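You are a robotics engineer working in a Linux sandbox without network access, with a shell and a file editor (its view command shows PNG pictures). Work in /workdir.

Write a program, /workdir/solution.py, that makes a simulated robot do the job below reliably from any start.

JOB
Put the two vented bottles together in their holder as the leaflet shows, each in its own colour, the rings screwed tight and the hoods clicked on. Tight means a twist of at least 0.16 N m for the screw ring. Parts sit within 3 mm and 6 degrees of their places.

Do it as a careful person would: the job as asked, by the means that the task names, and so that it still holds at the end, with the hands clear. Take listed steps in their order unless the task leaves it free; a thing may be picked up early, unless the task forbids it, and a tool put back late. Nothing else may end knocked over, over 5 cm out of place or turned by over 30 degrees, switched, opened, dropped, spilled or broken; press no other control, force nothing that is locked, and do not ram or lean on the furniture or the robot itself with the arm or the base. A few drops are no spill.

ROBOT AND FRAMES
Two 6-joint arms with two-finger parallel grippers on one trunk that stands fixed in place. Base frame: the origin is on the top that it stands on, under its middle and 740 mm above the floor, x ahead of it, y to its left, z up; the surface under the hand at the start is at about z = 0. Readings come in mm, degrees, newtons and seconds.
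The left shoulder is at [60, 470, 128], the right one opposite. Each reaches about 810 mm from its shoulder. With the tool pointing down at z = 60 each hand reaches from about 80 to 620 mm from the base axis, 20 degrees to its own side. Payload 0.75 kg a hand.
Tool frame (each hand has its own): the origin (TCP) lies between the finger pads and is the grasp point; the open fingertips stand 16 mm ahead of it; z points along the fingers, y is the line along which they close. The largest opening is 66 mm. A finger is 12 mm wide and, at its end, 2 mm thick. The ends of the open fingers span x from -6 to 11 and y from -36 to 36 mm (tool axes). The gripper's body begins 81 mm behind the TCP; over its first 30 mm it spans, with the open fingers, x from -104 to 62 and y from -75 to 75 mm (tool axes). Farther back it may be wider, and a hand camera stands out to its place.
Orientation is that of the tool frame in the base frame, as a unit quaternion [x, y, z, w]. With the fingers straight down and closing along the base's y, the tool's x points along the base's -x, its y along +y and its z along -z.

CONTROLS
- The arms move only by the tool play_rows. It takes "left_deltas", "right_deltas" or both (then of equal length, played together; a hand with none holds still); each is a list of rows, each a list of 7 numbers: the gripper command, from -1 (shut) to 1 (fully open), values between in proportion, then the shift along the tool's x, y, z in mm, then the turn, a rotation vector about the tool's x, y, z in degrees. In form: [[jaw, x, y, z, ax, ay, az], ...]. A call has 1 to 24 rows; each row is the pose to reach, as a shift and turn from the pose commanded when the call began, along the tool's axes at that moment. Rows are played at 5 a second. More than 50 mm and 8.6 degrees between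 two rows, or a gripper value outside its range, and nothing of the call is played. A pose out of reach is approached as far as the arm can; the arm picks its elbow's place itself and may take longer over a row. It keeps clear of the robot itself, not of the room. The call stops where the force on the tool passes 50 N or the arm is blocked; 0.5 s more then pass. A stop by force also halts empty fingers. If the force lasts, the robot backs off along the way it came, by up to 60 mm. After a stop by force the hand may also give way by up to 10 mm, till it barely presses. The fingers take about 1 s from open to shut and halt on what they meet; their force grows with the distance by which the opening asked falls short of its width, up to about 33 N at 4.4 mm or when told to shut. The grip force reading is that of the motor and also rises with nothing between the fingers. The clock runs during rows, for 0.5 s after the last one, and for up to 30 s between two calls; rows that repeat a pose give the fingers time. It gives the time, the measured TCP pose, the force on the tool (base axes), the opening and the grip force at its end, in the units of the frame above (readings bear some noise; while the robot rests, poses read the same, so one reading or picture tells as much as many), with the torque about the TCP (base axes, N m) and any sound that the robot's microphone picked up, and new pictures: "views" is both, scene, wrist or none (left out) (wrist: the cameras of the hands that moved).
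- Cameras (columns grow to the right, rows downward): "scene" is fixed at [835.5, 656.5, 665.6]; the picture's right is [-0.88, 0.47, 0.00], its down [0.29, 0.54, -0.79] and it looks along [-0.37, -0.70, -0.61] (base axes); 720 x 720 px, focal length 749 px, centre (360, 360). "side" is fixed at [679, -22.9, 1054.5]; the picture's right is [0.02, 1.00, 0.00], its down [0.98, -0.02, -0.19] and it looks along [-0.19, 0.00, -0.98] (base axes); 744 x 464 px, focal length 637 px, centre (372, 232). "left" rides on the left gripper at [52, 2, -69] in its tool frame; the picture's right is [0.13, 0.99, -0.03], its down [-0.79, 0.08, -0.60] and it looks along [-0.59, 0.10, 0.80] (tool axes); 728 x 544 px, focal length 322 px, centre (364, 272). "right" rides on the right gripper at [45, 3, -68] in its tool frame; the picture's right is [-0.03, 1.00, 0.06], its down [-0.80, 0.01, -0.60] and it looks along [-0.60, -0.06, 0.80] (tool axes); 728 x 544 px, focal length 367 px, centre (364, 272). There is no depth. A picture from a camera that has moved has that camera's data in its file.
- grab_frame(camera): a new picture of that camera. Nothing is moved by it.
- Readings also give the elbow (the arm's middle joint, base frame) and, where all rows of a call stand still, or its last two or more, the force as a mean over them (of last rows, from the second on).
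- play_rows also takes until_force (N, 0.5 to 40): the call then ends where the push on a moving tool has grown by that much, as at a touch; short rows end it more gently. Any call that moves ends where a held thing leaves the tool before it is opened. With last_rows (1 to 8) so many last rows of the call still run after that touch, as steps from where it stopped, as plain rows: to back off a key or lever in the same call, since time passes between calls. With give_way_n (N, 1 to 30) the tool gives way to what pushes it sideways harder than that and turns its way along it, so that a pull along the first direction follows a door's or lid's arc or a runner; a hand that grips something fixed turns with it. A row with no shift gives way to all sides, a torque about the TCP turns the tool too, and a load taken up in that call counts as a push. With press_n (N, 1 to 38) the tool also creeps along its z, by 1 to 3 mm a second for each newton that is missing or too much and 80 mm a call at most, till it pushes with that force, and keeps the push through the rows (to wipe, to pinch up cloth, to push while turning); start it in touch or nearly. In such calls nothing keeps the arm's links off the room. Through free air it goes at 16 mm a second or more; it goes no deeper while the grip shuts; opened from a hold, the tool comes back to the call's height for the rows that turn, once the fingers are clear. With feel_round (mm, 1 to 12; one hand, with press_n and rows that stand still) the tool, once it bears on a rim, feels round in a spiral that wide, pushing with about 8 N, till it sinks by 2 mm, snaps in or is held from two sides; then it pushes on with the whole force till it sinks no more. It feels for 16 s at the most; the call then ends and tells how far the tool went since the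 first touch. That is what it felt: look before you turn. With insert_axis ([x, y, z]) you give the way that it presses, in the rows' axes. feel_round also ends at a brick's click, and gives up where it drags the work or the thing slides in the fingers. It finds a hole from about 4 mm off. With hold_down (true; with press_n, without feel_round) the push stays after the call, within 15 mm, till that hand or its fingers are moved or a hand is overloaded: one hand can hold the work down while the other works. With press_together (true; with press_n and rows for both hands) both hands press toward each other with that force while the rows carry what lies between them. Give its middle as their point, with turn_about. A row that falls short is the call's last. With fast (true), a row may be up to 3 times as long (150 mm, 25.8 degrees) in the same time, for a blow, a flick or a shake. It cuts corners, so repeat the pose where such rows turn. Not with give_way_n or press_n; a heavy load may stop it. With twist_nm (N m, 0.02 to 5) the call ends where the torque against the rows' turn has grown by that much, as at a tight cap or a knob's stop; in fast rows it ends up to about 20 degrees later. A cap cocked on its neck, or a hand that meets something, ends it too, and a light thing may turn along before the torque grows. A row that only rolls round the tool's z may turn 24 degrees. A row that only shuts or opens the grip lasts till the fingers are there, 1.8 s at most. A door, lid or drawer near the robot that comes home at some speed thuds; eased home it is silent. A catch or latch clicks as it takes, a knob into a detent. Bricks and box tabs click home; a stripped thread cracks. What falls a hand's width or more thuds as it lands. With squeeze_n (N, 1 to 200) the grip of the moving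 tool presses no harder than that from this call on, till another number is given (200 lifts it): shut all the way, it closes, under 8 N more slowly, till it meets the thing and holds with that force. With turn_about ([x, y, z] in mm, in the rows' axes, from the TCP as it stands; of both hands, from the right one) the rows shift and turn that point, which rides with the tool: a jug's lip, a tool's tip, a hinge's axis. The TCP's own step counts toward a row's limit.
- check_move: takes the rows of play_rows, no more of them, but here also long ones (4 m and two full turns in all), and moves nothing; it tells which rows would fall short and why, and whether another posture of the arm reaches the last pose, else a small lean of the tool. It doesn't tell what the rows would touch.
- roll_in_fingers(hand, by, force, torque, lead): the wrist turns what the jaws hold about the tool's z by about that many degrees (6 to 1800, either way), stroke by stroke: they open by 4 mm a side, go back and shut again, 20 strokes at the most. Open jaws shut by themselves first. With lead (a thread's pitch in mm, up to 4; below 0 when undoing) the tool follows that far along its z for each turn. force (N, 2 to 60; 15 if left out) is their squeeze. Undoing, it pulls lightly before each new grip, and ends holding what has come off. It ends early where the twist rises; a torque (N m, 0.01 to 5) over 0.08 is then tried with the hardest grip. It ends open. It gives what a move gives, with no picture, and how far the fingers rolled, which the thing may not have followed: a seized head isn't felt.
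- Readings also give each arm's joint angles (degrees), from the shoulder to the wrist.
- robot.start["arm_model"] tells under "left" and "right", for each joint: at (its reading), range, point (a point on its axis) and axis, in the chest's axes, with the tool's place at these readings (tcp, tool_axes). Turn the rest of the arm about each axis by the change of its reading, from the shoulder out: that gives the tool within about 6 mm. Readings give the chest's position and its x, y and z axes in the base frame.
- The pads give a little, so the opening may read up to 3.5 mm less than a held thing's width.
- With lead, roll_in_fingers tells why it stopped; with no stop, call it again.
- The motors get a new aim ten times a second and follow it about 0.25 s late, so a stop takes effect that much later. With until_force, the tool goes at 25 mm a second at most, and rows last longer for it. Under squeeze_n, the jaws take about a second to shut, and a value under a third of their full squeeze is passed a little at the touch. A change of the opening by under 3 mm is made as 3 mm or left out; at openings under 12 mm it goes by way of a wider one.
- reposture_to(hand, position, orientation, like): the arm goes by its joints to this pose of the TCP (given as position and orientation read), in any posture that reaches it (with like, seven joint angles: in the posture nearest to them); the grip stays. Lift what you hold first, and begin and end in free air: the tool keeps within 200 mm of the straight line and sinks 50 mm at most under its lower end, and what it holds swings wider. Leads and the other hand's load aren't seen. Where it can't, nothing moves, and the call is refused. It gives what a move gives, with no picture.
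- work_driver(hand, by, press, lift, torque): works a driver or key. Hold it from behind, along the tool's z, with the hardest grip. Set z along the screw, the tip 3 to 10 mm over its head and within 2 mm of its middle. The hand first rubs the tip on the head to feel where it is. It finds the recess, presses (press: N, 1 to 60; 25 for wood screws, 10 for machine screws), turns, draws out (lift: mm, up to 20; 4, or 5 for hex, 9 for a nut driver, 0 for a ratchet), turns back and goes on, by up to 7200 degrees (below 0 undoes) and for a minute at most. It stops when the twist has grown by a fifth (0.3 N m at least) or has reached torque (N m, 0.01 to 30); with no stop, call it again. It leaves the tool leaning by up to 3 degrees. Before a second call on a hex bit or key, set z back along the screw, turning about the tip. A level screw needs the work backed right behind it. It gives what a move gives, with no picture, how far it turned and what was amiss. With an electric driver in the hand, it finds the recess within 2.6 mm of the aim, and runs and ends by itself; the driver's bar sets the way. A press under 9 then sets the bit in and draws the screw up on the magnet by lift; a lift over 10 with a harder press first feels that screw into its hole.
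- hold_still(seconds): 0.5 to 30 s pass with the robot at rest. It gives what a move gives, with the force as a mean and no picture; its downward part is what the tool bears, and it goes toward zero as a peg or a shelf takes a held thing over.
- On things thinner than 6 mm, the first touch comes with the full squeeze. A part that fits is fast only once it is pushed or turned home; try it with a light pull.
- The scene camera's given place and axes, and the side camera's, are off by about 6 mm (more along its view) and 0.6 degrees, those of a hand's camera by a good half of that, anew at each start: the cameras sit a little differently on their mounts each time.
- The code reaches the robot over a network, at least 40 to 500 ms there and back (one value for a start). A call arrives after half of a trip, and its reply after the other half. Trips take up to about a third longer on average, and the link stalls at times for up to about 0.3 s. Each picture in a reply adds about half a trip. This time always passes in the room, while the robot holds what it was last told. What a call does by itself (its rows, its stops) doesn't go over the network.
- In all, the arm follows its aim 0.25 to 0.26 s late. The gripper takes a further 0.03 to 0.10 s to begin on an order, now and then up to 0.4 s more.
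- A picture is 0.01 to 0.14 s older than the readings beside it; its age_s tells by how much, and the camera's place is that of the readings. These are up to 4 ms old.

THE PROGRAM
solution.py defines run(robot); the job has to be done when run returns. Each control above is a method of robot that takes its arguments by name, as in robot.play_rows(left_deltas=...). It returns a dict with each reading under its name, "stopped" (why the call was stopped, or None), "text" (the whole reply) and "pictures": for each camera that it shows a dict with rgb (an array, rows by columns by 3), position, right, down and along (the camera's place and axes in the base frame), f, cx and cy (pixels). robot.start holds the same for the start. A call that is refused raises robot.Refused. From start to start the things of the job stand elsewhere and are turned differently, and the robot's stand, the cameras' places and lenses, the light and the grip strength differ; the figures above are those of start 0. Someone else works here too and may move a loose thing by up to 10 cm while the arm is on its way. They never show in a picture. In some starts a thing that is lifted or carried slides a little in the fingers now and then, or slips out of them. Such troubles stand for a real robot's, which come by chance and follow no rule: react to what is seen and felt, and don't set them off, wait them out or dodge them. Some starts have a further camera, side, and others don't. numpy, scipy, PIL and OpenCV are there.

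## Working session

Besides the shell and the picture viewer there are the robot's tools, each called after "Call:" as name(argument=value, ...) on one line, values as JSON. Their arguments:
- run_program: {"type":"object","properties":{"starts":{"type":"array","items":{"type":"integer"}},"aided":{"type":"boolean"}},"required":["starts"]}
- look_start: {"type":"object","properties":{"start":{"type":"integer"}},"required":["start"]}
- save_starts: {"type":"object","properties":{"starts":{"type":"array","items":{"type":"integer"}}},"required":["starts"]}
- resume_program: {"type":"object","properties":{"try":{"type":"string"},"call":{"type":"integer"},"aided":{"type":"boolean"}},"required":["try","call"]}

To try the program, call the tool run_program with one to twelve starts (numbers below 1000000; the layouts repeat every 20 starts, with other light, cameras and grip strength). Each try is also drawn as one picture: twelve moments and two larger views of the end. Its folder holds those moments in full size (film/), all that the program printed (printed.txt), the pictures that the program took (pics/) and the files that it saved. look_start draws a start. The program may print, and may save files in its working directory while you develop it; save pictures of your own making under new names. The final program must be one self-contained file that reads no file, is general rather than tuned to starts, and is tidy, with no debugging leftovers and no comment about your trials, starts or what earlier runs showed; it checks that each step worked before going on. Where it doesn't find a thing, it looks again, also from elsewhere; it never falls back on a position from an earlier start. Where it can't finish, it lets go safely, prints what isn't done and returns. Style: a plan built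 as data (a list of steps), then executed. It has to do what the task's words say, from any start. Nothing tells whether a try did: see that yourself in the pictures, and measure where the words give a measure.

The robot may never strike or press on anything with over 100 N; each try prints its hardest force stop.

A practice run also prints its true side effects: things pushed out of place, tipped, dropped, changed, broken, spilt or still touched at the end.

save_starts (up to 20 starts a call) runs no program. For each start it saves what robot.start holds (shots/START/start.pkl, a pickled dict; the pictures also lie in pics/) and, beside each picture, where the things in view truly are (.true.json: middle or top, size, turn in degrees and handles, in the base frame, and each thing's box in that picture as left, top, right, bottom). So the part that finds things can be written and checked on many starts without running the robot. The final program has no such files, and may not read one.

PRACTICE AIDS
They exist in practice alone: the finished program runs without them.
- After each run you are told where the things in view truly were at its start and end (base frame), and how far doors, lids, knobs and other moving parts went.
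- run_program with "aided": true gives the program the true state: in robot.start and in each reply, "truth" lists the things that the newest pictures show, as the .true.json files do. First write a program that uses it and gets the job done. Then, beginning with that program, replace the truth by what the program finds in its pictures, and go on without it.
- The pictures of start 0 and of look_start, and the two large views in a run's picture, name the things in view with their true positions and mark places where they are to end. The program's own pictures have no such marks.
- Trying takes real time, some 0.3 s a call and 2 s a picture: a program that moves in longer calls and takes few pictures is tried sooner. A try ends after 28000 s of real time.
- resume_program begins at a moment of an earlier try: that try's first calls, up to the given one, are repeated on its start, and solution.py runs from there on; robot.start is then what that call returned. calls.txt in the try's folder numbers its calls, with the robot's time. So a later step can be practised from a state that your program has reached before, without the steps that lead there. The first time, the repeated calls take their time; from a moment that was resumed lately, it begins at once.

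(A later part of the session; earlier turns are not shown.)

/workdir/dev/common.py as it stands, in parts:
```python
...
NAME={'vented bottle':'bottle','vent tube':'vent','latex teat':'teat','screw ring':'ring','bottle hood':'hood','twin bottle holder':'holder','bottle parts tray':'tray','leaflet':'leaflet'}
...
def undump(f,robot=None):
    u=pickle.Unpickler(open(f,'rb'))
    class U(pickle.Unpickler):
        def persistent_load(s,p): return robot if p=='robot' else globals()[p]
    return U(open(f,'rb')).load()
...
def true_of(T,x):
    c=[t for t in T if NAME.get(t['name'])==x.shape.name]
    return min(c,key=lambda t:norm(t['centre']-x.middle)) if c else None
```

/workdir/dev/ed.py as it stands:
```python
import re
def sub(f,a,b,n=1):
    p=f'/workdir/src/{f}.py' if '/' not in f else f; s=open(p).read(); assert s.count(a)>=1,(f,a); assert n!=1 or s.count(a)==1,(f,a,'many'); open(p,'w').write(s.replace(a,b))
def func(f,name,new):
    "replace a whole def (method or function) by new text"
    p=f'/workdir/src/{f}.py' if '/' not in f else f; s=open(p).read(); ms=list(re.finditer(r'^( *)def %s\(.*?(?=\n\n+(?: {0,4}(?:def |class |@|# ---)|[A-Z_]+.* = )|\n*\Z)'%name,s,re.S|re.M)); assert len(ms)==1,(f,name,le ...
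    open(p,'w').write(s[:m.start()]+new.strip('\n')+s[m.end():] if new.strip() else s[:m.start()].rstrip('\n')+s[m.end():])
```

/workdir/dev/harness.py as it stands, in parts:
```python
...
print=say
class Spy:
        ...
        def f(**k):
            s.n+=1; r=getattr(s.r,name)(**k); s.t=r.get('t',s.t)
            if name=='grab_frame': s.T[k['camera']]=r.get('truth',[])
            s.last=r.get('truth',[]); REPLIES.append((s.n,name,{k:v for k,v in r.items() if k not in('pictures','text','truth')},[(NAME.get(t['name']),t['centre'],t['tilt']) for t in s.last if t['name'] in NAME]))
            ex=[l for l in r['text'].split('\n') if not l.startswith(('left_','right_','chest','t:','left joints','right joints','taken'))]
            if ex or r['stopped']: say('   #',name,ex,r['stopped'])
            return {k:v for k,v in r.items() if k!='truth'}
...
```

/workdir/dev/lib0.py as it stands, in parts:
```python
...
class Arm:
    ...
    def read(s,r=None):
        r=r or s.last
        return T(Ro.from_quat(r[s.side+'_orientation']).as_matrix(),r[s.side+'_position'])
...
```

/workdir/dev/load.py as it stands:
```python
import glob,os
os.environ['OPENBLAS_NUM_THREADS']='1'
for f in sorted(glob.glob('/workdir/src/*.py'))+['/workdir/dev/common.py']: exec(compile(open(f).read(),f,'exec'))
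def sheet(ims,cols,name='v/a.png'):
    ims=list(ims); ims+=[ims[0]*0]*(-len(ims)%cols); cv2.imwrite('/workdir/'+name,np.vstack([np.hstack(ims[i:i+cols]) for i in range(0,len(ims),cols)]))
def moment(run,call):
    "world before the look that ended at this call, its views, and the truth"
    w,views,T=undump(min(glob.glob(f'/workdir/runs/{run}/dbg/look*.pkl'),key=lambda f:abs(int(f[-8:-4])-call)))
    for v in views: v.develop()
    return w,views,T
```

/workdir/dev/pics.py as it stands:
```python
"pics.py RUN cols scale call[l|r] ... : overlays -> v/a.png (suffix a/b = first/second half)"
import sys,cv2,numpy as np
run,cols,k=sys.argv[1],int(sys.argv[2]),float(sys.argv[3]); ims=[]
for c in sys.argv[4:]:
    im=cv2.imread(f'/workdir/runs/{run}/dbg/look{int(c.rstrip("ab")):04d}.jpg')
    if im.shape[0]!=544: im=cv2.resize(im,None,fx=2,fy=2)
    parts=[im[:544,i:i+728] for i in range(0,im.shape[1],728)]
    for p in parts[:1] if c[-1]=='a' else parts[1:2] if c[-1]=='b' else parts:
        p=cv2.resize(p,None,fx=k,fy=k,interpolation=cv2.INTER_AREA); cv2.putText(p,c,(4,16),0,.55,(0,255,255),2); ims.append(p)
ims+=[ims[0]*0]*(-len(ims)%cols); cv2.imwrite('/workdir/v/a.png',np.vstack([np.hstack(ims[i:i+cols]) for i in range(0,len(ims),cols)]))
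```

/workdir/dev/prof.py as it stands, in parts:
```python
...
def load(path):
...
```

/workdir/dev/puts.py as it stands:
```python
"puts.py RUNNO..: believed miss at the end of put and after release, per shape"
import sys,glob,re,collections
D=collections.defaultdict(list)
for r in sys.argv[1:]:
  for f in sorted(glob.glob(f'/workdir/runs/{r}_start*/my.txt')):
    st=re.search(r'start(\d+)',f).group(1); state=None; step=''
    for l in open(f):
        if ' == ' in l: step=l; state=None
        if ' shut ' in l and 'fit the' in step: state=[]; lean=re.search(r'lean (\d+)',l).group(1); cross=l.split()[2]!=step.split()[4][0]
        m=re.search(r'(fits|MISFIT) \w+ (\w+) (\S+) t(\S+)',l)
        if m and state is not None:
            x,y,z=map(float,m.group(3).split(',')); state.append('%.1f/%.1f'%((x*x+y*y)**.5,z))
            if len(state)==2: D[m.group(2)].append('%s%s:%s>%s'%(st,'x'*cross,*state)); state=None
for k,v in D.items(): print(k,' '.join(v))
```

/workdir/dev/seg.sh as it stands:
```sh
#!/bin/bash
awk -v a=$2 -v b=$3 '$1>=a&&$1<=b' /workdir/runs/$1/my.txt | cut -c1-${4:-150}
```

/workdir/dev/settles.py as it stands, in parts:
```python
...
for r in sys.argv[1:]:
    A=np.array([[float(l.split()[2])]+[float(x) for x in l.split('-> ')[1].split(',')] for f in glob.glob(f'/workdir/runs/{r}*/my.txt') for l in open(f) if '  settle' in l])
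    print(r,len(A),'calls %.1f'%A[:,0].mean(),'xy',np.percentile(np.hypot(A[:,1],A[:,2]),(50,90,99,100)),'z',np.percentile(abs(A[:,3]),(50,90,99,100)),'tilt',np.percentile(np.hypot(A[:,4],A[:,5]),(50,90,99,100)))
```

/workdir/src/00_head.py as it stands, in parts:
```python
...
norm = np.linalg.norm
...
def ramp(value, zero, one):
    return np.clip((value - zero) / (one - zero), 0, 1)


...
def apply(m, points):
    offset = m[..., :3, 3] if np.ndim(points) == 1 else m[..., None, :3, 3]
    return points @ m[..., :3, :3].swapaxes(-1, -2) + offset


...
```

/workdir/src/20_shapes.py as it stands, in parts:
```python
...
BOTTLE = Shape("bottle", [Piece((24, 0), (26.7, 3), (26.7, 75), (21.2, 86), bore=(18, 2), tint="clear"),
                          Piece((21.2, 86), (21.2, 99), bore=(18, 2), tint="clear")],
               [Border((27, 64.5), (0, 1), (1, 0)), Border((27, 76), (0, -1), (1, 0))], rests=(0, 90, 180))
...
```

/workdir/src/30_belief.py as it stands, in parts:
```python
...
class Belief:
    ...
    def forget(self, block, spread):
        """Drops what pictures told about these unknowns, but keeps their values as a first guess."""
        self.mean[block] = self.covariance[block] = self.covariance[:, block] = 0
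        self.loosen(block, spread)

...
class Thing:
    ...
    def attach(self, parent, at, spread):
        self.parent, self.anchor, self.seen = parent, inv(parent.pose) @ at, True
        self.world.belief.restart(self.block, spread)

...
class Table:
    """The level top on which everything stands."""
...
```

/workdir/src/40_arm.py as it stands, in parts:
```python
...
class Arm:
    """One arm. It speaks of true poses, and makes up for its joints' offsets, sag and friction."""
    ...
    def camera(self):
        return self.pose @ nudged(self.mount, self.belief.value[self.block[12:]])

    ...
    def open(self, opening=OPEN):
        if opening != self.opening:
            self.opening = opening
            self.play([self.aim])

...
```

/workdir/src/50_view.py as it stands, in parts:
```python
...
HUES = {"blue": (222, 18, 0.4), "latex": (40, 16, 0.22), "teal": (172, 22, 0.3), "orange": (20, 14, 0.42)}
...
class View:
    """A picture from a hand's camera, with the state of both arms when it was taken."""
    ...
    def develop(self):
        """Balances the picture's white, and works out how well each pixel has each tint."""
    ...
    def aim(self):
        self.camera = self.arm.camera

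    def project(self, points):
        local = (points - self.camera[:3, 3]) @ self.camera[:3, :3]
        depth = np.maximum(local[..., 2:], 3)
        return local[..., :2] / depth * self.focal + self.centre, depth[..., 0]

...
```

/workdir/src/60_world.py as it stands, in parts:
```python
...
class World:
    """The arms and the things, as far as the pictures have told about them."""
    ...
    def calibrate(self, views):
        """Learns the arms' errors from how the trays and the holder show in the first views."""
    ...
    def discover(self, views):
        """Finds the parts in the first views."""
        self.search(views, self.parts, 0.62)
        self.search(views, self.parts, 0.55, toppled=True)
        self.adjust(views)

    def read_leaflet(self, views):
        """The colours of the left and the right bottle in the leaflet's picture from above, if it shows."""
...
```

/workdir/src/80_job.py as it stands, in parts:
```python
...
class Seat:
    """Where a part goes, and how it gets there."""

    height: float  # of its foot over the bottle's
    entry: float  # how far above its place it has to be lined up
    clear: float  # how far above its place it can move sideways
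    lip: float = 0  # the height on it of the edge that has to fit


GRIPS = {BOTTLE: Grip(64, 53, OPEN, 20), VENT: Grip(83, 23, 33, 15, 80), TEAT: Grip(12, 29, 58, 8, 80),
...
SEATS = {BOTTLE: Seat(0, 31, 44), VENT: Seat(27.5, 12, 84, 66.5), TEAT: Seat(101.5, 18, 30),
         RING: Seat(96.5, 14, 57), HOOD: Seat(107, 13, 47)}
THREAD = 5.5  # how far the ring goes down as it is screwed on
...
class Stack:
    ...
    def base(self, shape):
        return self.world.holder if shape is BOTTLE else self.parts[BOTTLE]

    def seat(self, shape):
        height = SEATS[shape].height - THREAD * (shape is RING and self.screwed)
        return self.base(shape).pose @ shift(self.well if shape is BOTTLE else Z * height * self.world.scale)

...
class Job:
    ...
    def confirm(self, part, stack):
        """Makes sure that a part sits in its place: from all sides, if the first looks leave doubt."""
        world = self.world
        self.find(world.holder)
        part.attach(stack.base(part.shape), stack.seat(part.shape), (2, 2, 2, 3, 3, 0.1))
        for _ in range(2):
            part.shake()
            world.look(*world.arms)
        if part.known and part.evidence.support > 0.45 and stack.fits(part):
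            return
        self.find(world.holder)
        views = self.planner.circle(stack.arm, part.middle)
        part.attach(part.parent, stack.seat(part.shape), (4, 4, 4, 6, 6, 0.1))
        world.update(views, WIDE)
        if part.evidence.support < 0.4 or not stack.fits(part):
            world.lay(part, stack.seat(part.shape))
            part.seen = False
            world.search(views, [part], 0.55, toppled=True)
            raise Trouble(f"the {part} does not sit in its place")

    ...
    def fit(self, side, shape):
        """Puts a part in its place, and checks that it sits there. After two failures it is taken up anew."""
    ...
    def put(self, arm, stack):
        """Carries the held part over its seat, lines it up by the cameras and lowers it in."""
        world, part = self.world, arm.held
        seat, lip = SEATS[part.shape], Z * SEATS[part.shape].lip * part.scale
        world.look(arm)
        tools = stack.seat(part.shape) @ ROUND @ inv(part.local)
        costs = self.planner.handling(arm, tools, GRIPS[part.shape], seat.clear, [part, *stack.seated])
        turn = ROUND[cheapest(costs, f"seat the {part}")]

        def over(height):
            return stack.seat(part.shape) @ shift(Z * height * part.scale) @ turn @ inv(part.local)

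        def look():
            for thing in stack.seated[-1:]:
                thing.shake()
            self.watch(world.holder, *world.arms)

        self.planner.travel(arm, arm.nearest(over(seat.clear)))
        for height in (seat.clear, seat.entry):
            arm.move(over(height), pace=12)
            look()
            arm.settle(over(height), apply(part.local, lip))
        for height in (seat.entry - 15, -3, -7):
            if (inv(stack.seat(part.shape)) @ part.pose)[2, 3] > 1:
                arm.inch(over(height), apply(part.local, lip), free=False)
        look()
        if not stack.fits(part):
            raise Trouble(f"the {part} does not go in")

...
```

View /workdir/v/a.png

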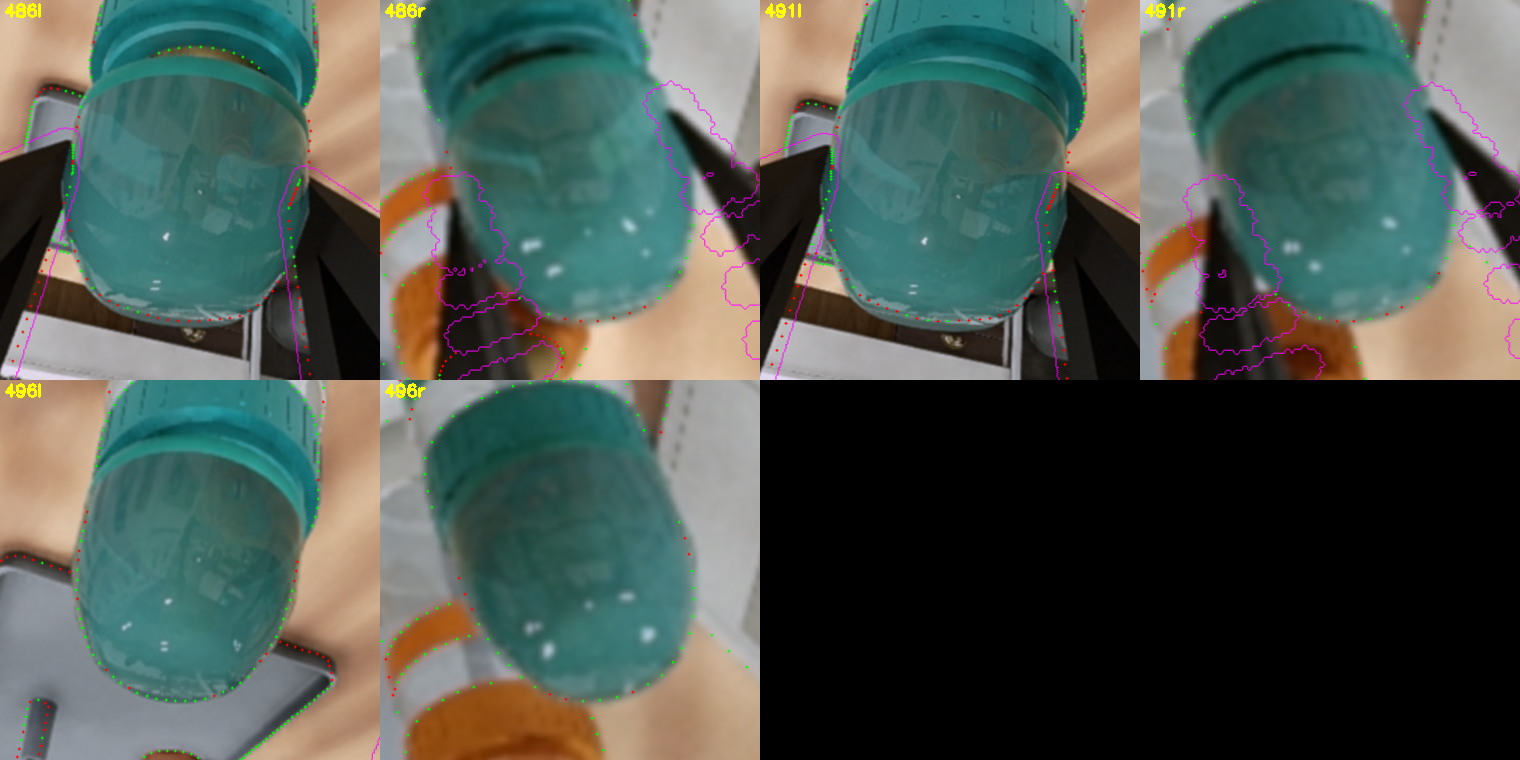

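```bash
cd /workdir && python3 - <<'E'
import sys; sys.path.insert(0,'dev')
from ed import *
sub('80_job',"    lip: float = 0  # the height on it of the edge that has to fit\n","    lip: float = 0  # the height on it of the edge that has to fit\n    drop: float = -7  # how far above its place the hand aims at the lowest\n")
sub('80_job',"HOOD: Seat(107, 13, 47)","HOOD: Seat(107, 11, 47, drop=3)")
sub('80_job',"for height in (seat.entry - 15, -3, -7):","for height in np.maximum((seat.entry - 15, -3, -7), seat.drop):")
sub('80_job',"""        part.attach(stack.base(part.shape), stack.seat(part.shape), (2, 2, 2, 3, 3, 0.1))
""","""        lean = 0.7 if part.shape is BOTTLE else 3
        part.attach(stack.base(part.shape), stack.seat(part.shape), (2, 2, 2, lean, lean, 0.1))
""")
E
grep ' == \|Trouble' runs/020_start28/my.txt | cut -c1-80; dev/seg.sh 020_start28 28 110 130 | grep -v '  look' | head -50
```

```text
0 == find the parts and read the leaflet t=0 wall=0
127 == bring the holder within reach t=492 wall=1047
142 == fit the right bottle t=529 wall=1090
178 == fit the left bottle t=606 wall=1192
184 Trouble: the teal bottle has moved
185 == fit the left bottle t=629 wall=1214
211 == fit the right vent t=668 wall=1281
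244 == fit the left vent t=729 wall=1369
289 == fit the right teat t=827 wall=1497
318 == fit the left teat t=879 wall=1591
390 == fit the right ring t=1094 wall=1870
420 == screw the right ring tight t=1147 wall=1964
477 == fit the left ring t=1253 wall=2178
507 == screw the left ring tight t=1310 wall=2261
574 == fit the right hood t=1430 wall=2501
608 == click the right hood on t=1491 wall=2586
622 == fit the left hood t=1522 wall=2634
650 == click the left hood on t=1569 wall=2724
660 == slide the holder back t=1593 wall=2754
673 == slide the holder back t=1619 wall=2807
689 == check the bottles with the hands clear t=1653 wall=2868
30     trial tray 0.80 [500.0 237.0 -14.0] t2 1
30     trial holder 0.98 [407.0 -80.0  -1.0] t0 1
30     trial holder 0.87 [253.0  82.0  -3.0] t0 1
30     trial holder 0.98 [407.0 -80.0  -1.0] t0 1
30     trial tray 0.85 [ 409.0 -358.0    1.0] t1 1
30     trial leaflet 0.52 [196.0 -31.0  -1.0] t0 14
30     trial leaflet 0.51 [196.0 -31.0  -1.0] t0 14
30     trial leaflet 0.58 [190.0 -82.0  -2.0] t0 14
30     trial leaflet 0.54 [ 186.0 -112.0   -2.0] t0 14
48     trial blue vent 0.92 [ 386.0 -357.0   -0.0] t0 20
48     trial latex teat 0.68 [ 376.0 -285.0    3.0] t3 20
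48     trial latex teat 0.43 [ 433.0 -411.0    2.0] t4 20
48     trial orange bottle 0.71 [ 361.0 -423.0    2.0] t0 20
48     trial orange hood 0.67 [ 437.0 -413.0    0.0] t3 20
48     trial orange ring 0.94 [ 457.0 -346.0   -0.0] t1 20
48     trial teal bottle 0.92 [497.0 306.0  -0.0] t0 20
48     trial teal hood 0.48 [529.0 190.0  -1.0] t1 20
48     trial teal hood 0.79 [586.0 279.0   1.0] t2 20
48     trial teal ring 0.95 [530.0 189.0  -0.0] t0 20
48     trial teal ring 0.40 [588.0 280.0   1.0] t2 20
48     trial blue vent 0.83 [455.0 300.0   3.0] t76 20
67     trial latex teat 0.38 [365.0 -75.0  19.0] t113 3
88     trial latex teat 0.39 [333.0 151.0  -1.0] t1 3
88     trial latex teat 0.39 [333.0 151.0  -1.0] t1 3
```

```bash
cd /workdir && dev/seg.sh 020_start28 110 127 130 | grep trial; dev/seg.sh 020_start28 318 372 150 | cut -c1-150 | grep 'trial\|tea\|Trouble' | head -24; python3 - <<'E'
exec(open('dev/load.py').read())
w,views,T=moment('020_start28',48)
print([(t['centre'],t['tilt']) for t in T if NAME.get(t['name'])=='teat'], len(views), w.left.white*100, w.right.white*100)
t=max((t for t in T if NAME.get(t['name'])=='teat'),key=lambda t:t['centre'][1])
ims=[]
for v in views:
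    v.aim(); p,d=v.project(np.array(t['centre']))
    if v.arm.side=='left' and (p>40).all() and (p<v.size-40).all():
        x,y=p.astype(int); c=v.rgb[y-40:y+40,x-40:x+40,::-1].clip(0,255).astype(np.uint8); m=np.repeat(v.tints['latex'][y-40:y+40,x-40:x+40,None],3,2)
        ims.append(cv2.resize(np.vstack([c,m]),None,fx=2.2,fy=2.2)); print(cv2.cvtColor(v.rgb[y:y+1,x:x+1]/255,cv2.COLOR_RGB2HSV)[0,0]*(1,100,100),end=' ')
sheet(ims,9)
E
```

```text
127     trial latex teat 0.75 [448.0 188.0   3.0] t2 3
318   look r tea 1.0/0.93 [4.6,-4.8,2.6 t2/0] ven 0.2/0.78 [4.6,-4.7,2.9 t1/0] bot 0.4/0.88 [5.1,-5.2,3.1 t0/0]
318   fits latex teat -0.7,0.9,0.4 t1.4 1.0/0.93
318 == fit the left teat t=879 wall=1591
338     trial latex teat 0.43 [449.0 187.0   1.0] t2 3
338     trial latex teat 0.39 [438.0  -8.0  -1.0] t3 3
338     trial latex teat 0.42 [449.0 187.0   2.0] t3 3
338     trial latex teat 0.43 [449.0 187.0   1.0] t3 3
338     trial latex teat 0.42 [449.0 187.0   2.0] t42 3
338     trial latex teat 0.42 [449.0 187.0   2.0] t3 3
347     trial latex teat 0.36 [334.0 151.0  -2.0] t2 3
350   look r tea 0.3/0.65 [4.4,-4.9,2.6 t1/0] ven 0.9/0.56 [4.7,-4.8,2.6 t1/0] bot 0.8/0.89 [5.1,-5.1,3.1 t0/0]
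353   look r tea 0.3/0.86 [4.7,-4.9,2.6 t1/0] ven 0.9/0.53 [4.6,-4.9,2.7 t1/0] hol 0.2/1.00 [4.3,-5.8,4.7 t0/0]
356   look r tea 0.5/0.95 [4.7,-4.9,2.7 t1/0] hol 0.3/0.95 [4.3,-5.8,4.7 t0/0] tra 0.1/0.81 [5.7,-5.8,3.6 t0/0]
356     trial latex teat 0.76 [448.0 187.0   2.0] t3 3
356     trial latex teat 0.75 [448.0 187.0   2.0] t3 3
356   MISFIT latex teat 143.5,-74.1,-96.9 t0.2 0.0/0.00
361   look l tea 1.0/0.31 [6.3,-5.2,3.3 t0/0] tra 0.6/0.74 [5.7,-5.9,3.6 t0/0] rin 1.0/0.90 [5.9,-6.2,2.6 t0/0]
363   look l tea 1.0/0.89 [6.1,-4.9,2.8 t0/0] tra 0.4/0.69 [5.7,-5.8,3.6 t0/0] rin 1.0/0.95 [5.9,-6.1,2.6 t0/0]
372   look l tea 0.8/0.45 [8.0,-6.2,1.2 t0/0] tra 0.2/0.73 [5.7,-6.8,3.6 t0/0] rin 0.7/0.83 [6.9,-7.1,2.6 t0/0]
[([376.0, -273.0, 17.0], 0), ([443.0, 192.0, 17.0], 0), ([376.0, -273.0, 17.0], 0), ([443.0, 192.0, 17.0], 0)] 20 [101.7 101.8  96.7] [101.3 100.6  98.3]
[40.8 29.5 49.3] [260.3   0.7  98.7] [59.5 18.7 97.6] [60.4  5.2 98.0] [53.8 19.1 98.3] [245.3   3.7 101.8] [58.5  9.9 98.2] [56.0 24.0 98.1] [58.2  5.1 98.0] [57.9  7.2 98.4] 
```

View /workdir/v/a.png

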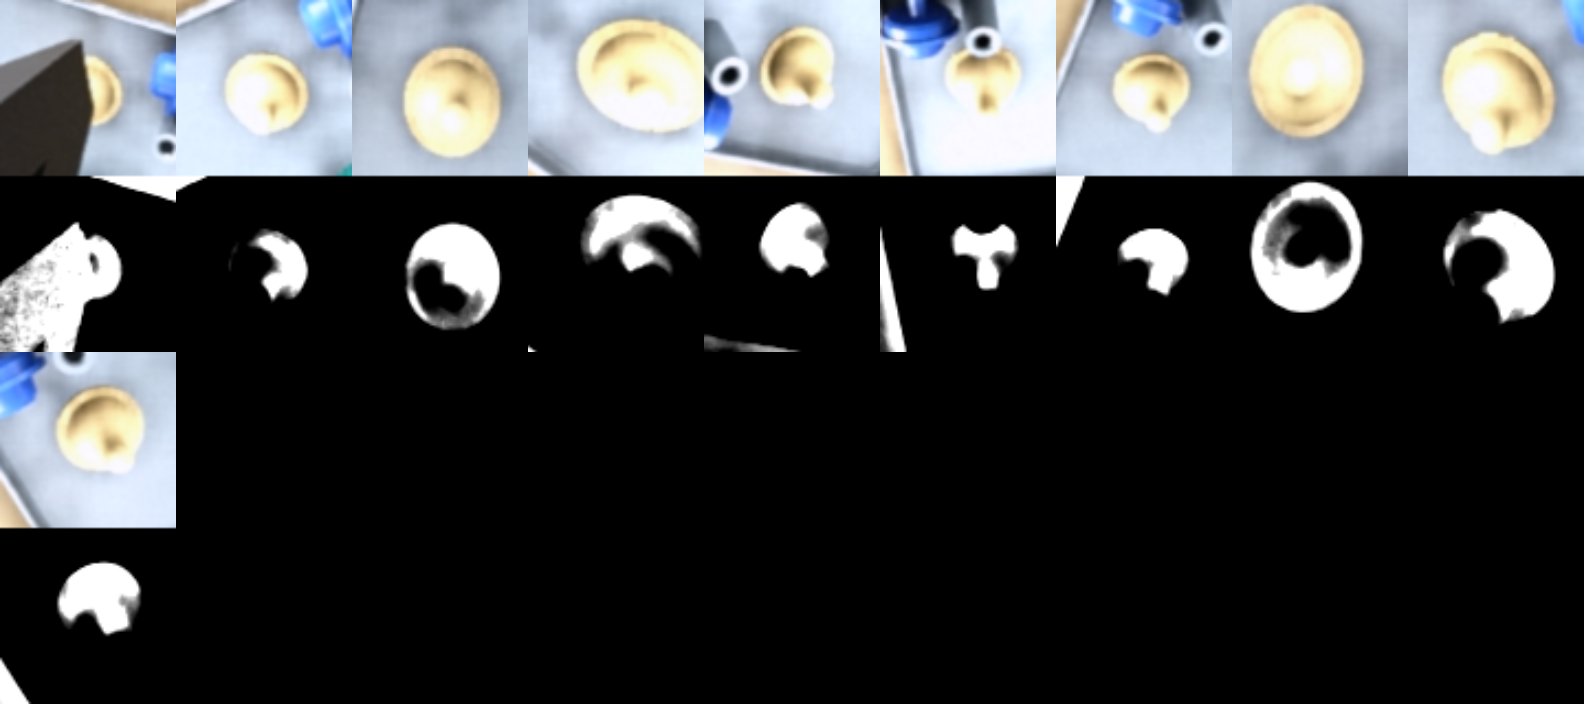

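```bash
cd /workdir && cat > dev/supp.py <<'E'
"supp.py RUNDIR.. : support of each tint in the survey's last views (p15/median per single view)"
from load import *
import collections
for run in sys.argv[1:]:
    fs=[f for f in sorted(glob.glob(f'/workdir/runs/{run}/dbg/look*.pkl')) if os.path.getsize(f)>18e6]
    w,views,T=undump(fs[-1]); 
    if os.environ.get('GAIN'):
        for v in views: v.raw=(v.raw*float(os.environ['GAIN'])).clip(0,255).astype(np.uint8)
    for v in views: v.develop()
    w.fit(views,w.in_sight,(4,3),True); D=collections.defaultdict(list)
    for v in views:
        val=w.belief.value.copy(); ev=w.fit([v],w.in_sight,(3,))[1]; w.belief.value=val
        for t,e in ev.items():
            if e.shown>.45: D[str(t).replace('bottle','bo').replace('teal ','t').replace('orange ','o').replace('latex ','').replace('blue ','')[:4]].append(e.support)
    print(run[4:].ljust(8),'clip %s'%['%.0f'%(100*np.mean([(v.raw.max(2)>245).mean() for v in views if v.arm.side==s])) for s in('left','right')],' '.join('%s %2.0f/%2.0f'%(k,*np.percentile(D[k],(15,50))*100) for k in sorted(D)))
E
ls -d runs/01[4-7]_start* | tr '\n' ' '; df -h /workdir | tail -1; cd dev; time python3 supp.py $(cd ../runs; ls -d 020_*)
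```

```text
runs/014_start3 runs/015_start3 runs/016_start3 runs/017_start15 runs/017_start19 runs/017_start2 runs/017_start3 runs/017_start4 runs/017_start7 /dev/vda        252G   12G   70G  14% /
start21  clip ['0', '0'] hold 87/95 obo 94/96 ohoo 80/84 orin 95/96 tbo 81/85 teat 97/100 thoo 63/80 tray 62/74 trin 94/95 vent 79/97
start25  clip ['0', '0'] hold 85/97 leaf 94/96 obo 91/97 ohoo 75/83 orin 97/98 tbo 93/95 teat 96/99 thoo 88/95 tray 76/82 trin 94/95 vent 76/88
start26  clip ['2', '1'] hold 83/92 leaf 73/73 obo 85/96 ohoo 57/76 orin 96/97 tbo 95/97 teat 86/95 thoo 89/93 tray 67/74 trin 95/95 vent 84/94
start27  clip ['0', '0'] hold 84/89 leaf 92/92 obo 96/97 ohoo 73/82 orin 95/96 tbo 99/100 teat 94/98 thoo 83/85 tray 66/73 trin 95/96 vent 96/99
start28  clip ['40', '6'] hold 86/95 leaf 36/36 obo 59/81 ohoo 54/65 orin 90/96 tbo 89/92 teat 59/78 thoo 87/94 tray 59/78 trin 95/95 vent 70/91
start29  clip ['0', '3'] hold 76/92 leaf 92/95 obo 96/98 ohoo 81/91 orin 95/97 tbo 86/96 teat 88/99 thoo 73/79 tray 70/82 trin 94/96 vent 89/92
start30  clip ['1', '11'] hold 71/95 leaf 84/86 obo 85/93 ohoo 81/85 orin 97/98 tbo 77/98 teat 93/99 thoo 77/84 tray 77/81 trin 91/95 vent 89/96
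start31  clip ['2', '14'] hold 80/96 obo 77/91 ohoo 73/87 orin 89/90 tbo 95/99 teat 91/98 thoo 79/85 tray 70/82 trin 95/96 vent 92/96
start32  clip ['0', '0'] hold 81/88 leaf 86/87 obo 97/97 ohoo 72/77 orin 93/96 tbo 96/96 teat 93/97 thoo 73/78 tray 60/68 trin 96/96 vent 92/96
start33  clip ['1', '0'] hold 77/85 leaf 72/81 obo 92/96 ohoo 84/92 orin 94/95 tbo 96/99 teat 96/100 thoo 64/78 tray 63/76 trin 95/97 vent 79/94
real	0m20.259s
user	0m19.378s
sys	0m0.431s
```

```bash
cd /workdir && cat > dev/expo.py <<'E'
import sys,cv2,numpy as np,os
R=[]
for s in map(int,sorted(os.listdir('/workdir/shots'),key=int)):
    for c in('left','right'):
        im=cv2.imread(f'/workdir/shots/{s}/pics/000_{c}.png'); hsv=cv2.cvtColor(im,cv2.COLOR_BGR2HSV)
        m=(hsv[...,0]>4)&(hsv[...,0]<32)&(hsv[...,1]>40)&(hsv[...,2]>50)
        R.append((np.percentile(im[...,1][m],70),s,c[0],(im.max(2)>245).mean(),np.median(hsv[...,0][m])*2))
R.sort(); print(' '.join('%d%s:%.0f(%.0f%%,h%.0f)'%(s,c,g,100*k,h) for g,s,c,k,h in R[:6]+R[-12:]))
pick=R[:4]+R[-8:]
ims=[cv2.putText(cv2.resize(cv2.imread(f'/workdir/shots/{s}/pics/000_{"left" if c=="l" else "right"}.png'),None,fx=.5,fy=.5,interpolation=cv2.INTER_AREA),f'{s}{c}',(4,20),0,.7,(0,0,255),2) for g,s,c,k,h in pick]
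cv2.imwrite('/workdir/v/a.png',np.vstack([np.hstack(ims[i:i+4]) for i in range(0,12,4)]))
E
python3 dev/expo.py
```

```text
36l:117(0%,h40) 8r:120(0%,h34) 20l:120(0%,h38) 11l:123(0%,h24) 25r:123(0%,h22) 6r:125(0%,h28) 24r:190(22%,h34) 18r:192(0%,h54) 1l:199(16%,h28) 29r:200(9%,h38) 2r:204(2%,h44) 28r:204(6%,h40) 13l:205(28%,h22) 26r:207(10%,h40) 38l:210(7%,h36) 1r:217(21%,h38) 2l:231(17%,h52) 28l:244(37%,h44)
```

View /workdir/v/a.png

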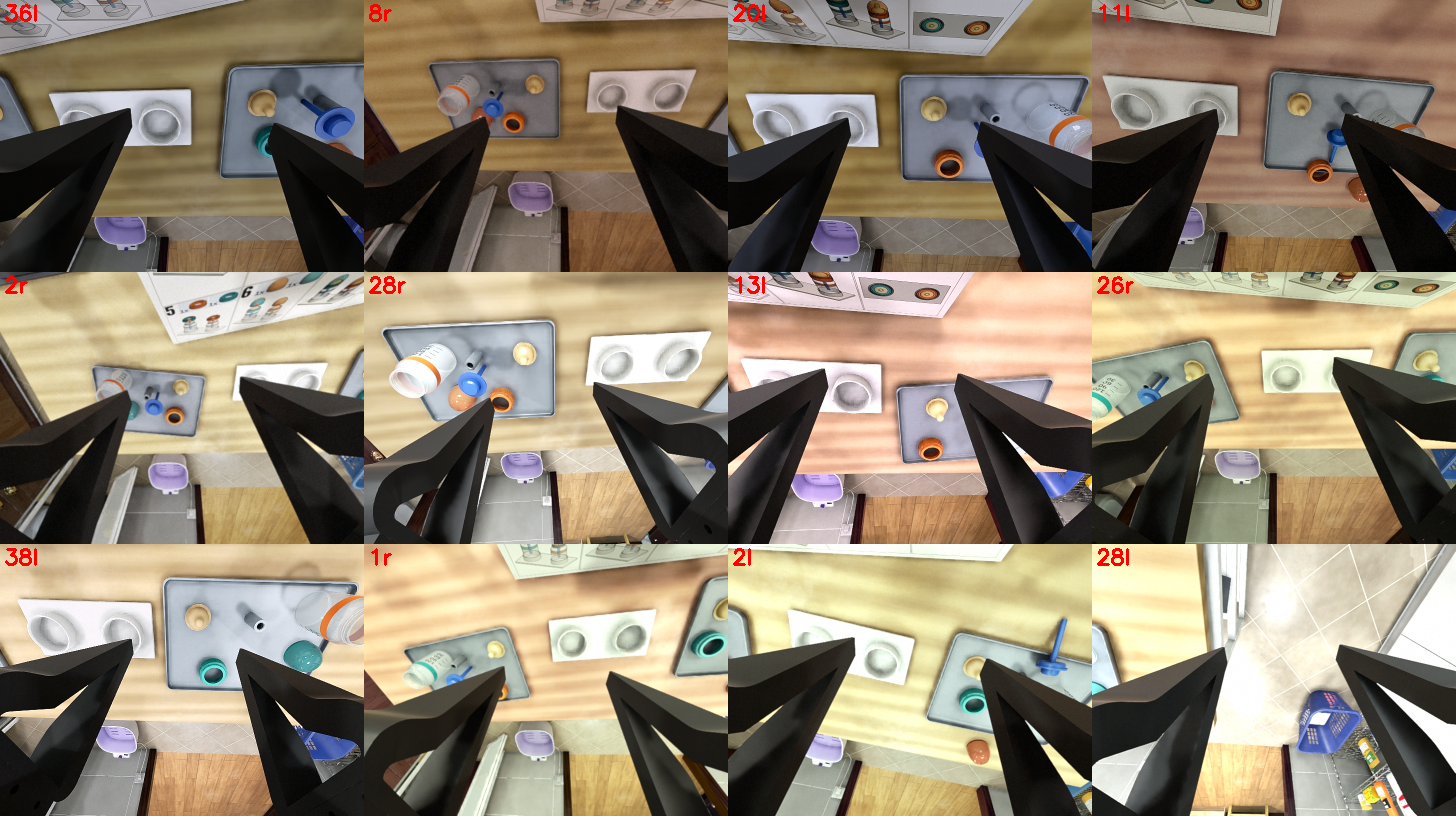

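```bash
cd /workdir
cd dev; echo before; GAIN=1.45 python3 supp.py 020_start26 020_start29 020_start30 020_start31; cd ..; python3 - <<'E'
import sys; sys.path.insert(0,'dev')
from ed import *
func('50_view','develop','''
    def develop(self):
        """Balances the picture's white, and works out how well each pixel has each tint.

        Glare bleaches the colours and turns the warm ones yellow.
        """
        self.rgb = cv2.GaussianBlur(self.raw.astype(np.float32), (0, 0), 0.6) / self.arm.white
        hue, saturation, value = cv2.split(cv2.cvtColor(self.rgb / 255, cv2.COLOR_RGB2HSV))
        lit, warmth = ramp(value, 0.08, 0.16), (self.rgb[..., 0] - self.rgb[..., 2]) / (255 * value + 10)
        glare, bleach = (ramp(self.rgb[..., channel] * self.arm.white[channel], 228, 244) for channel in (0, 1))
        tints = {name: lit * ramp(abs((hue - centre - 6 * glare + 180) % 360 - 180) - 6 * glare, width + 10, width)
                 * ramp(saturation, least - 0.12, least) for name, (centre, width, least) in HUES.items()}
        tints["latex"] = np.maximum(tints["latex"], glare * bleach * ramp(warmth, -0.1, 0.04))
        tints["pale"] = tints["clear"] = lit * ramp(warmth + 0.06 * bleach, 0.24, 0.14) * ramp(saturation, 0.5, 0.38)
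        tints["dark"] = ramp(value, 0.45, 0.3)
        self.tints = {name: (255 * match).astype(np.uint8) for name, match in tints.items()}
        self.fringes = {}
''')
E
cd dev; echo after;  GAIN=1.45 python3 supp.py 020_start26 020_start29 020_start30 020_start31; python3 supp.py 020_start28 020_start30
```

```text
before
start26  clip ['41', '42'] hold 69/84 leaf 61/61 obo 81/95 ohoo 58/77 orin 38/45 tbo 94/97 teat 64/77 thoo 89/92 tray 45/61 trin 91/95 vent 84/94
start29  clip ['26', '50'] hold 86/94 leaf 90/93 obo 93/96 ohoo 82/92 orin 26/28 tbo 86/96 teat  7/68 thoo 73/78 tray 69/78 trin 94/96 vent 88/92
start30  clip ['44', '54'] hold 68/90 leaf 70/74 obo 44/65 ohoo 76/84 orin 31/38 tbo 72/98 teat  8/48 thoo 80/86 tray 59/69 trin 93/95 vent 86/92
start31  clip ['46', '42'] hold 74/86 obo 41/67 ohoo 76/88 orin 27/33 tbo 95/98 teat 44/62 thoo 79/85 tray 54/66 trin 93/95 vent 92/95
after
start26  clip ['41', '42'] hold 80/92 leaf 65/65 obo 82/95 ohoo 58/77 orin 61/91 tbo 94/97 teat 89/94 thoo 91/92 tray 50/67 trin 91/95 vent 83/94
start29  clip ['26', '50'] hold 85/95 leaf 91/95 obo 95/97 ohoo 81/90 orin 31/41 tbo 86/96 teat 82/93 thoo 74/78 tray 69/80 trin 94/96 vent 87/92
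start30  clip ['44', '54'] hold 81/93 leaf 74/78 obo 72/79 ohoo 76/84 orin 53/82 tbo 73/98 teat 85/95 thoo 81/86 tray 64/70 trin 93/95 vent 87/92
start31  clip ['46', '42'] hold 79/93 obo 43/67 ohoo 75/91 orin 40/56 tbo 95/98 teat 83/93 thoo 79/86 tray 56/69 trin 93/96 vent 93/96
start28  clip ['40', '6'] hold 93/96 leaf 36/36 obo 63/81 ohoo 54/65 orin 90/97 tbo 89/92 teat 90/96 thoo 87/94 tray 64/79 trin 95/95 vent 70/92
start30  clip ['1', '11'] hold 71/95 leaf 84/86 obo 85/93 ohoo 81/85 orin 97/98 tbo 77/98 teat 95/99 thoo 77/84 tray 78/81 trin 91/95 vent 89/96
```

```bash
cd /workdir && sed -i 's/hue - centre - 6 \* glare + 180) % 360 - 180) - 6 \* glare/hue - centre - 10 * glare + 180) % 360 - 180) - 10 * glare/' src/50_view.py && cat > dev/disc.py <<'E'
"disc.py RUNDIR.. : redo the survey offline (GAIN= to brighten)"
from load import *
for run in sys.argv[1:]:
    fs=[f for f in sorted(glob.glob(f'/workdir/runs/{run}/dbg/look*.pkl')) if os.path.getsize(f)>18e6]
    w,views,T=undump(fs[-1]); g=float(os.environ.get('GAIN',1)); t0=time.time()
    w.belief.value[:]=0; w.belief.mean[:]=0
    for t in w.things: t.seen=False; t.parent=None
    for a in w.arms: a.white[:]=1; w.belief.forget(a.block,Arm.SPREAD)
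    w.belief.forget(w.table.block,Table.SPREAD); w.belief.forget(w.scale_block,w.SCALE_SPREAD)
    for v in views: v.raw=(v.raw*g).clip(0,255).astype(np.uint8); w.belief.forget(v.arm.wobble,Arm.WOBBLE); v.develop(); v.aim()
    M={}; old=World.trial
    def trial(s,vs,x,at):
        r=old(s,vs,x,at); p=apply(vs[0].camera@r[1],x.shape.middle*x.scale); t=min((t for t in T if NAME.get(t['name'])==x.shape.name),key=lambda t:norm(t['centre']-p))
        k=(x.shape.name[:3]+'lr'[t['centre'][1]<0]) if norm(t['centre']-p)<25 else 'false '+x.shape.name[:3]; M[k]=max(M.get(k,0),r[0]); return r
    w.calibrate(views[:14]); World.trial=trial; w.discover(views); World.trial=old
    print(run[4:],'%.0fs'%(time.time()-t0),'MISSING',[str(t) for t in w.things if not t.seen],'OFF',[str(t) for t in w.in_sight if norm(t.middle-true_of(T,t)['centre'])>20],w.leaflet.seen and w.read_leaflet(views),' '.join('%s %.2f'%(k,m) for k,m in M.items() if (m>.4 if 'false' in k else m<.75)),flush=True)
E
cd dev; (GAIN=1.4 python3 disc.py 020_start26 020_start29 020_start30 020_start31; GAIN=0.75 python3 disc.py 020_start25 ) > /tmp/a.txt 2>&1 & cd /workdir/dev; python3 disc.py 020_start28 020_start30 020_start31 017_start2 020_start32; wait; cat /tmp/a.txt
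```

```text
start28 95s MISSING [] OFF ['leaflet'] ['teal', 'orange'] false tea 0.44 botr 0.74 false hoo 0.56 hoor 0.69 false rin 0.41
start30 93s MISSING [] OFF [] ['orange', 'teal'] false rin 0.48
start31 95s MISSING [] OFF [] ['orange', 'teal'] false hoo 0.48 false rin 0.53
start2 82s MISSING [] OFF [] ['orange', 'teal'] botr 0.70 false rin 0.44 hoor 0.72
start32 88s MISSING [] OFF [] ['orange', 'teal'] false ven 0.41
start26 90s MISSING [] OFF [] ['orange', 'teal'] hoor 0.75 false rin 0.50
start29 55s MISSING [] OFF [] ['orange', 'teal'] rinr 0.72 false rin 0.46 hoor 0.74
start30 94s MISSING [] OFF [] ['orange', 'teal'] false hoo 0.40 hoor 0.75 false rin 0.50
start31 95s MISSING [] OFF [] ['orange', 'teal'] botl 0.70 false hoo 0.47 rinl 0.74 false rin 0.54
start25 84s MISSING [] OFF [] ['orange', 'teal'] 
```

```bash
cd /workdir && cat > dev/moved.py <<'E'
"moved.py RUNNO.. : when trays, leaflet and holder moved (outside slides)"
import sys,glob,pickle,numpy as np,re
for r in sys.argv[1:]:
  for d in sorted(glob.glob(f'/workdir/runs/{r}*')):
    try: R=pickle.load(open(d+'/replies.pkl','rb'))
    except Exception: continue
    steps=[(int(l.split()[0]),re.sub(r'the | t=.*\n','',l.split('== ')[1])) for l in open(d+'/my.txt') if ' == ' in l]; last={}; out=[]
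    for n,name,rd,T in R:
        for k,c,tl in T:
            if k in('tray','leaflet','holder'):
                key=k+('lr'[c[1]<0] if k=='tray' else '')
                if key in last and np.linalg.norm(np.subtract(c,last[key][0]))>(5 if k=='holder' else 2.5):
                    st=[s for m,s in steps if m<n][-1]
                    if not(k=='holder' and 'holder' in st): out.append('%s %d-%d (%s) %s'%(key,last[key][1],n,st,np.subtract(c,last[key][0]).astype(int)))
                last[key]=(c,n)
    if out: print(d.split('/')[-1],'; '.join(out[:8]))
E
python3 dev/moved.py 020; grep -h '^48   look l tea' runs/020_start28/my.txt runs/020_start29/my.txt | grep -o 'lea [^]]*]'; grep -h '^30   look' runs/020_start*/my.txt | grep -o 'lea [^]]*]'
```

```text
020_start21 trayl 189-190 (fit left vent) [ 16 -24   0]
020_start29 trayl 61-62 (bring holder within reach) [-2  2  0]; leaflet 76-77 (bring holder within reach) [-6 -2  0]
020_start31 trayl 368-369 (fit left ring) [-2 -1 10]; holder 370-371 (fit left ring) [  0 -26   0]; trayl 370-371 (fit left ring) [-107 -204   92]; leaflet 370-371 (fit left ring) [-19   0   0]; trayl 375-376 (fit left ring) [-1  0  3]; trayl 376-377 (fit left ring) [ 1  0 -4]; trayl 377-378 (fit left ring) [ -2   0 -30]; leaflet 377-378 (fit left ring) [-22   0   0]
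020_start33 trayl 70-71 (bring holder within reach) [0 5 0]
lea 4.3/0.94 [1.0,0.3,3.0 t0/0]
```

```bash
cd /workdir && dev/seg.sh 020_start21 178 192 170; dev/seg.sh 020_start29 48 84 170 | grep -v trial; python3 - <<'E'
import pickle
for run,a,b,s in(('020_start21',186,191,'left'),('020_start29',60,63,'right'),('020_start29',75,79,'right')):
  for n,name,r,T in pickle.load(open(f'/workdir/runs/{run}/replies.pkl','rb')):
    if a<=n<=b and name!='grab_frame': print(n,r[s+'_position'],r[s+'_wrist_force'],r[s+'_width'],[(k[:3],[int(x) for x in c],t) for k,c,t in T if (k in('vent','tray') and c[1]>0) or k in('holder','leaflet') and s=='right'])
E
python3 dev/pics.py 020_start21 3 .7 $(ls runs/020_start21/dbg | grep 'look01[89].*jpg' | head -3 | sed 's/look0//;s/.jpg/a/')
```

```text
179   look r ven 1.7/0.80 [0.9,-8.0,2.2 t1/0] bot 0.8/0.84 [1.3,-8.7,2.1 t0/0] bot 1.7/0.96 [2.4,-7.7,2.0 t0/0]
179   fits blue vent 0.9,-0.1,-0.3 t1.8 1.7/0.80
179 == fit the left vent t=375 wall=713
179   MISFIT blue vent 218.8,19.4,-29.2 t0.7 1.0/0.79
182   look l ven 0.9/1.00 [5.3,-5.4,3.0 t1/0] tra 0.7/0.88 [4.6,-5.8,3.1 t0/0] tea 1.0/1.00 [4.4,-6.3,3.5 t0/0]
184   look l ven 0.9/1.00 [5.1,-5.3,3.1 t1/0] tra 0.6/0.87 [4.6,-5.8,3.2 t0/0] tea 0.8/0.97 [4.4,-6.4,3.5 t0/0]
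186   settle 0 0.2,0.0,-0.3 -> 0.2,0.0,-0.3,0.0,0.1
187   shut l 21.8 lean 10 [-43 -81 111   6  51   1]
189   look l ven 0.7/0.72 [4.7,-5.7,3.6 t0/0] tra 0.4/0.77 [4.6,-5.7,3.2 t0/0] tea 0.6/0.95 [4.4,-7.3,3.5 t0/0]
48   look r tra 0.7/0.77 [-1.5,-3.9,6.8 t0/0]
48   look l tea 9.6/0.95 [3.1,-1.5,4.1 t0/0] ven 7.8/0.91 [3.5,-1.6,3.1 t0/0] tra 5.9/0.77 [2.3,-1.1,3.9 t0/0] rin 9.5/0.95 [3.7,-1.8,2.5 t0/0] bot 6.0/0.93 [4.4,-2.4,3.6
48 == bring the holder within reach t=116 wall=271
52   look l hol 0.8/1.00 [0.6,-1.6,4.7 t0/0] tra 0.2/0.31 [2.2,-1.1,3.8 t0/0] rin 0.5/0.90 [-1.2,-3.4,2.6 t1/0]
54   look l hol 0.8/1.00 [0.6,-1.8,4.5 t0/0] rin 0.4/0.94 [-1.2,-3.4,2.4 t1/0] tra 0.3/0.76 [-1.8,-4.1,3.7 t0/0]
60   settle 4 0.1,-1.0,1.0 -> -0.5,0.5,1.6,0.3,0.2
61   shut l 3.3 lean 10 [-49 -24  28   3  79 -21]
69   look l bot 1.0/0.91 [4.6,-4.6,3.5 t0/0] ven 1.0/0.36 [5.6,-4.8,3.0 t0/0] tra 0.6/0.73 [4.4,-3.2,3.8 t0/0]
69 == bring the holder within reach t=186 wall=366
71   look l hol 0.7/0.97 [3.3,-1.6,4.7 t0/0] tea 0.4/0.95 [5.9,-3.4,4.2 t0/0] tra 0.1/0.01 [4.1,-2.9,4.1 t0/0]
73   look l hol 0.7/0.98 [2.8,-2.2,4.7 t0/0]
75   settle 0 -0.4,0.5,-1.2 -> -0.4,0.5,-1.2,0.2,0.0
76   shut l 3.1 lean 0 [-51 -29  39  -1  82 -43]
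84   look l bot 1.0/0.53 [3.3,-4.5,4.0 t0/0] ven 1.0/0.32 [5.2,-5.6,3.5 t0/0] tra 0.6/0.65 [4.0,-4.1,4.3 t0/0]
186 [319.2, 251.7, 82.2] [0.3, -0.7, 2.9] 32.8 [('ven', [312, 249, 36], 0), ('tra', [355, 255, 16], 0)]
187 [319.1, 251.8, 82.0] [1.2, -0.1, 2.8] 21.8 [('ven', [313, 250, 37], 1), ('tra', [355, 255, 16], 0)]
188 [318.9, 252.7, 101.8] [-0.5, 1.0, -3.3] 21.6 [('ven', [312, 250, 56], 0), ('tra', [355, 255, 16], 0)]
190 [370.9, 35.3, 187.6] [6.0, -11.3, 3.3] 21.6 [('ven', [363, 38, 143], 4), ('tra', [371, 231, 16], 0)]
191 [371.1, 35.0, 187.9] [6.9, -10.1, 2.5] 21.6 [('ven', [363, 38, 143], 4), ('tra', [371, 231, 16], 0)]
60 [398.9, -330.7, 250.1] [3.8, 2.5, 1.2] 66.0 [('hol', [477, -16, 11], 0), ('ven', [397, 243, 42], 0), ('lea', [252, -62, 128], 0), ('tra', [466, 270, 20], 0)]
61 [398.9, -330.7, 250.1] [4.1, 1.3, 1.2] 66.0 [('hol', [477, -16, 11], 0), ('ven', [397, 243, 42], 0), ('lea', [252, -62, 128], 0), ('tra', [466, 270, 20], 0)]
62 [398.9, -330.7, 250.1] [5.3, 1.3, 2.0] 66.0 [('hol', [413, -1, 11], 0), ('ven', [395, 246, 42], 0), ('lea', [252, -62, 128], 0), ('tra', [464, 272, 20], 0)]
63 [398.9, -330.7, 250.1] [4.7, 2.2, 1.6] 66.0 [('hol', [413, -1, 11], 0), ('ven', [395, 246, 42], 0), ('lea', [252, -62, 128], 0), ('tra', [464, 272, 20], 0)]
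75 [398.9, -330.7, 250.1] [4.9, 2.0, 2.0] 66.0 [('hol', [413, -1, 11], 0), ('ven', [395, 246, 42], 0), ('lea', [252, -62, 128], 0), ('tra', [464, 272, 20], 0)]
76 [398.9, -330.7, 250.1] [4.0, 2.5, 0.8] 66.0 [('hol', [414, -1, 11], 0), ('ven', [395, 246, 42], 0), ('lea', [252, -62, 128], 0), ('tra', [464, 272, 20], 0)]
77 [398.9, -330.7, 250.1] [4.5, 2.9, 1.4] 66.0 [('hol', [392, -6, 11], 0), ('ven', [395, 247, 42], 0), ('lea', [246, -64, 128], 0), ('tra', [464, 273, 20], 0)]
78 [398.9, -330.7, 250.1] [4.0, 2.4, 1.9] 66.0 [('hol', [392, -6, 11], 0), ('ven', [395, 247, 42], 0), ('lea', [246, -64, 128], 0), ('tra', [464, 273, 20], 0)]
79 [398.9, -330.7, 250.1] [5.0, 2.7, 2.0] 66.0 [('hol', [392, -6, 11], 0), ('ven', [395, 247, 42], 0), ('lea', [246, -64, 128], 0), ('tra', [464, 273, 20], 0)]
```

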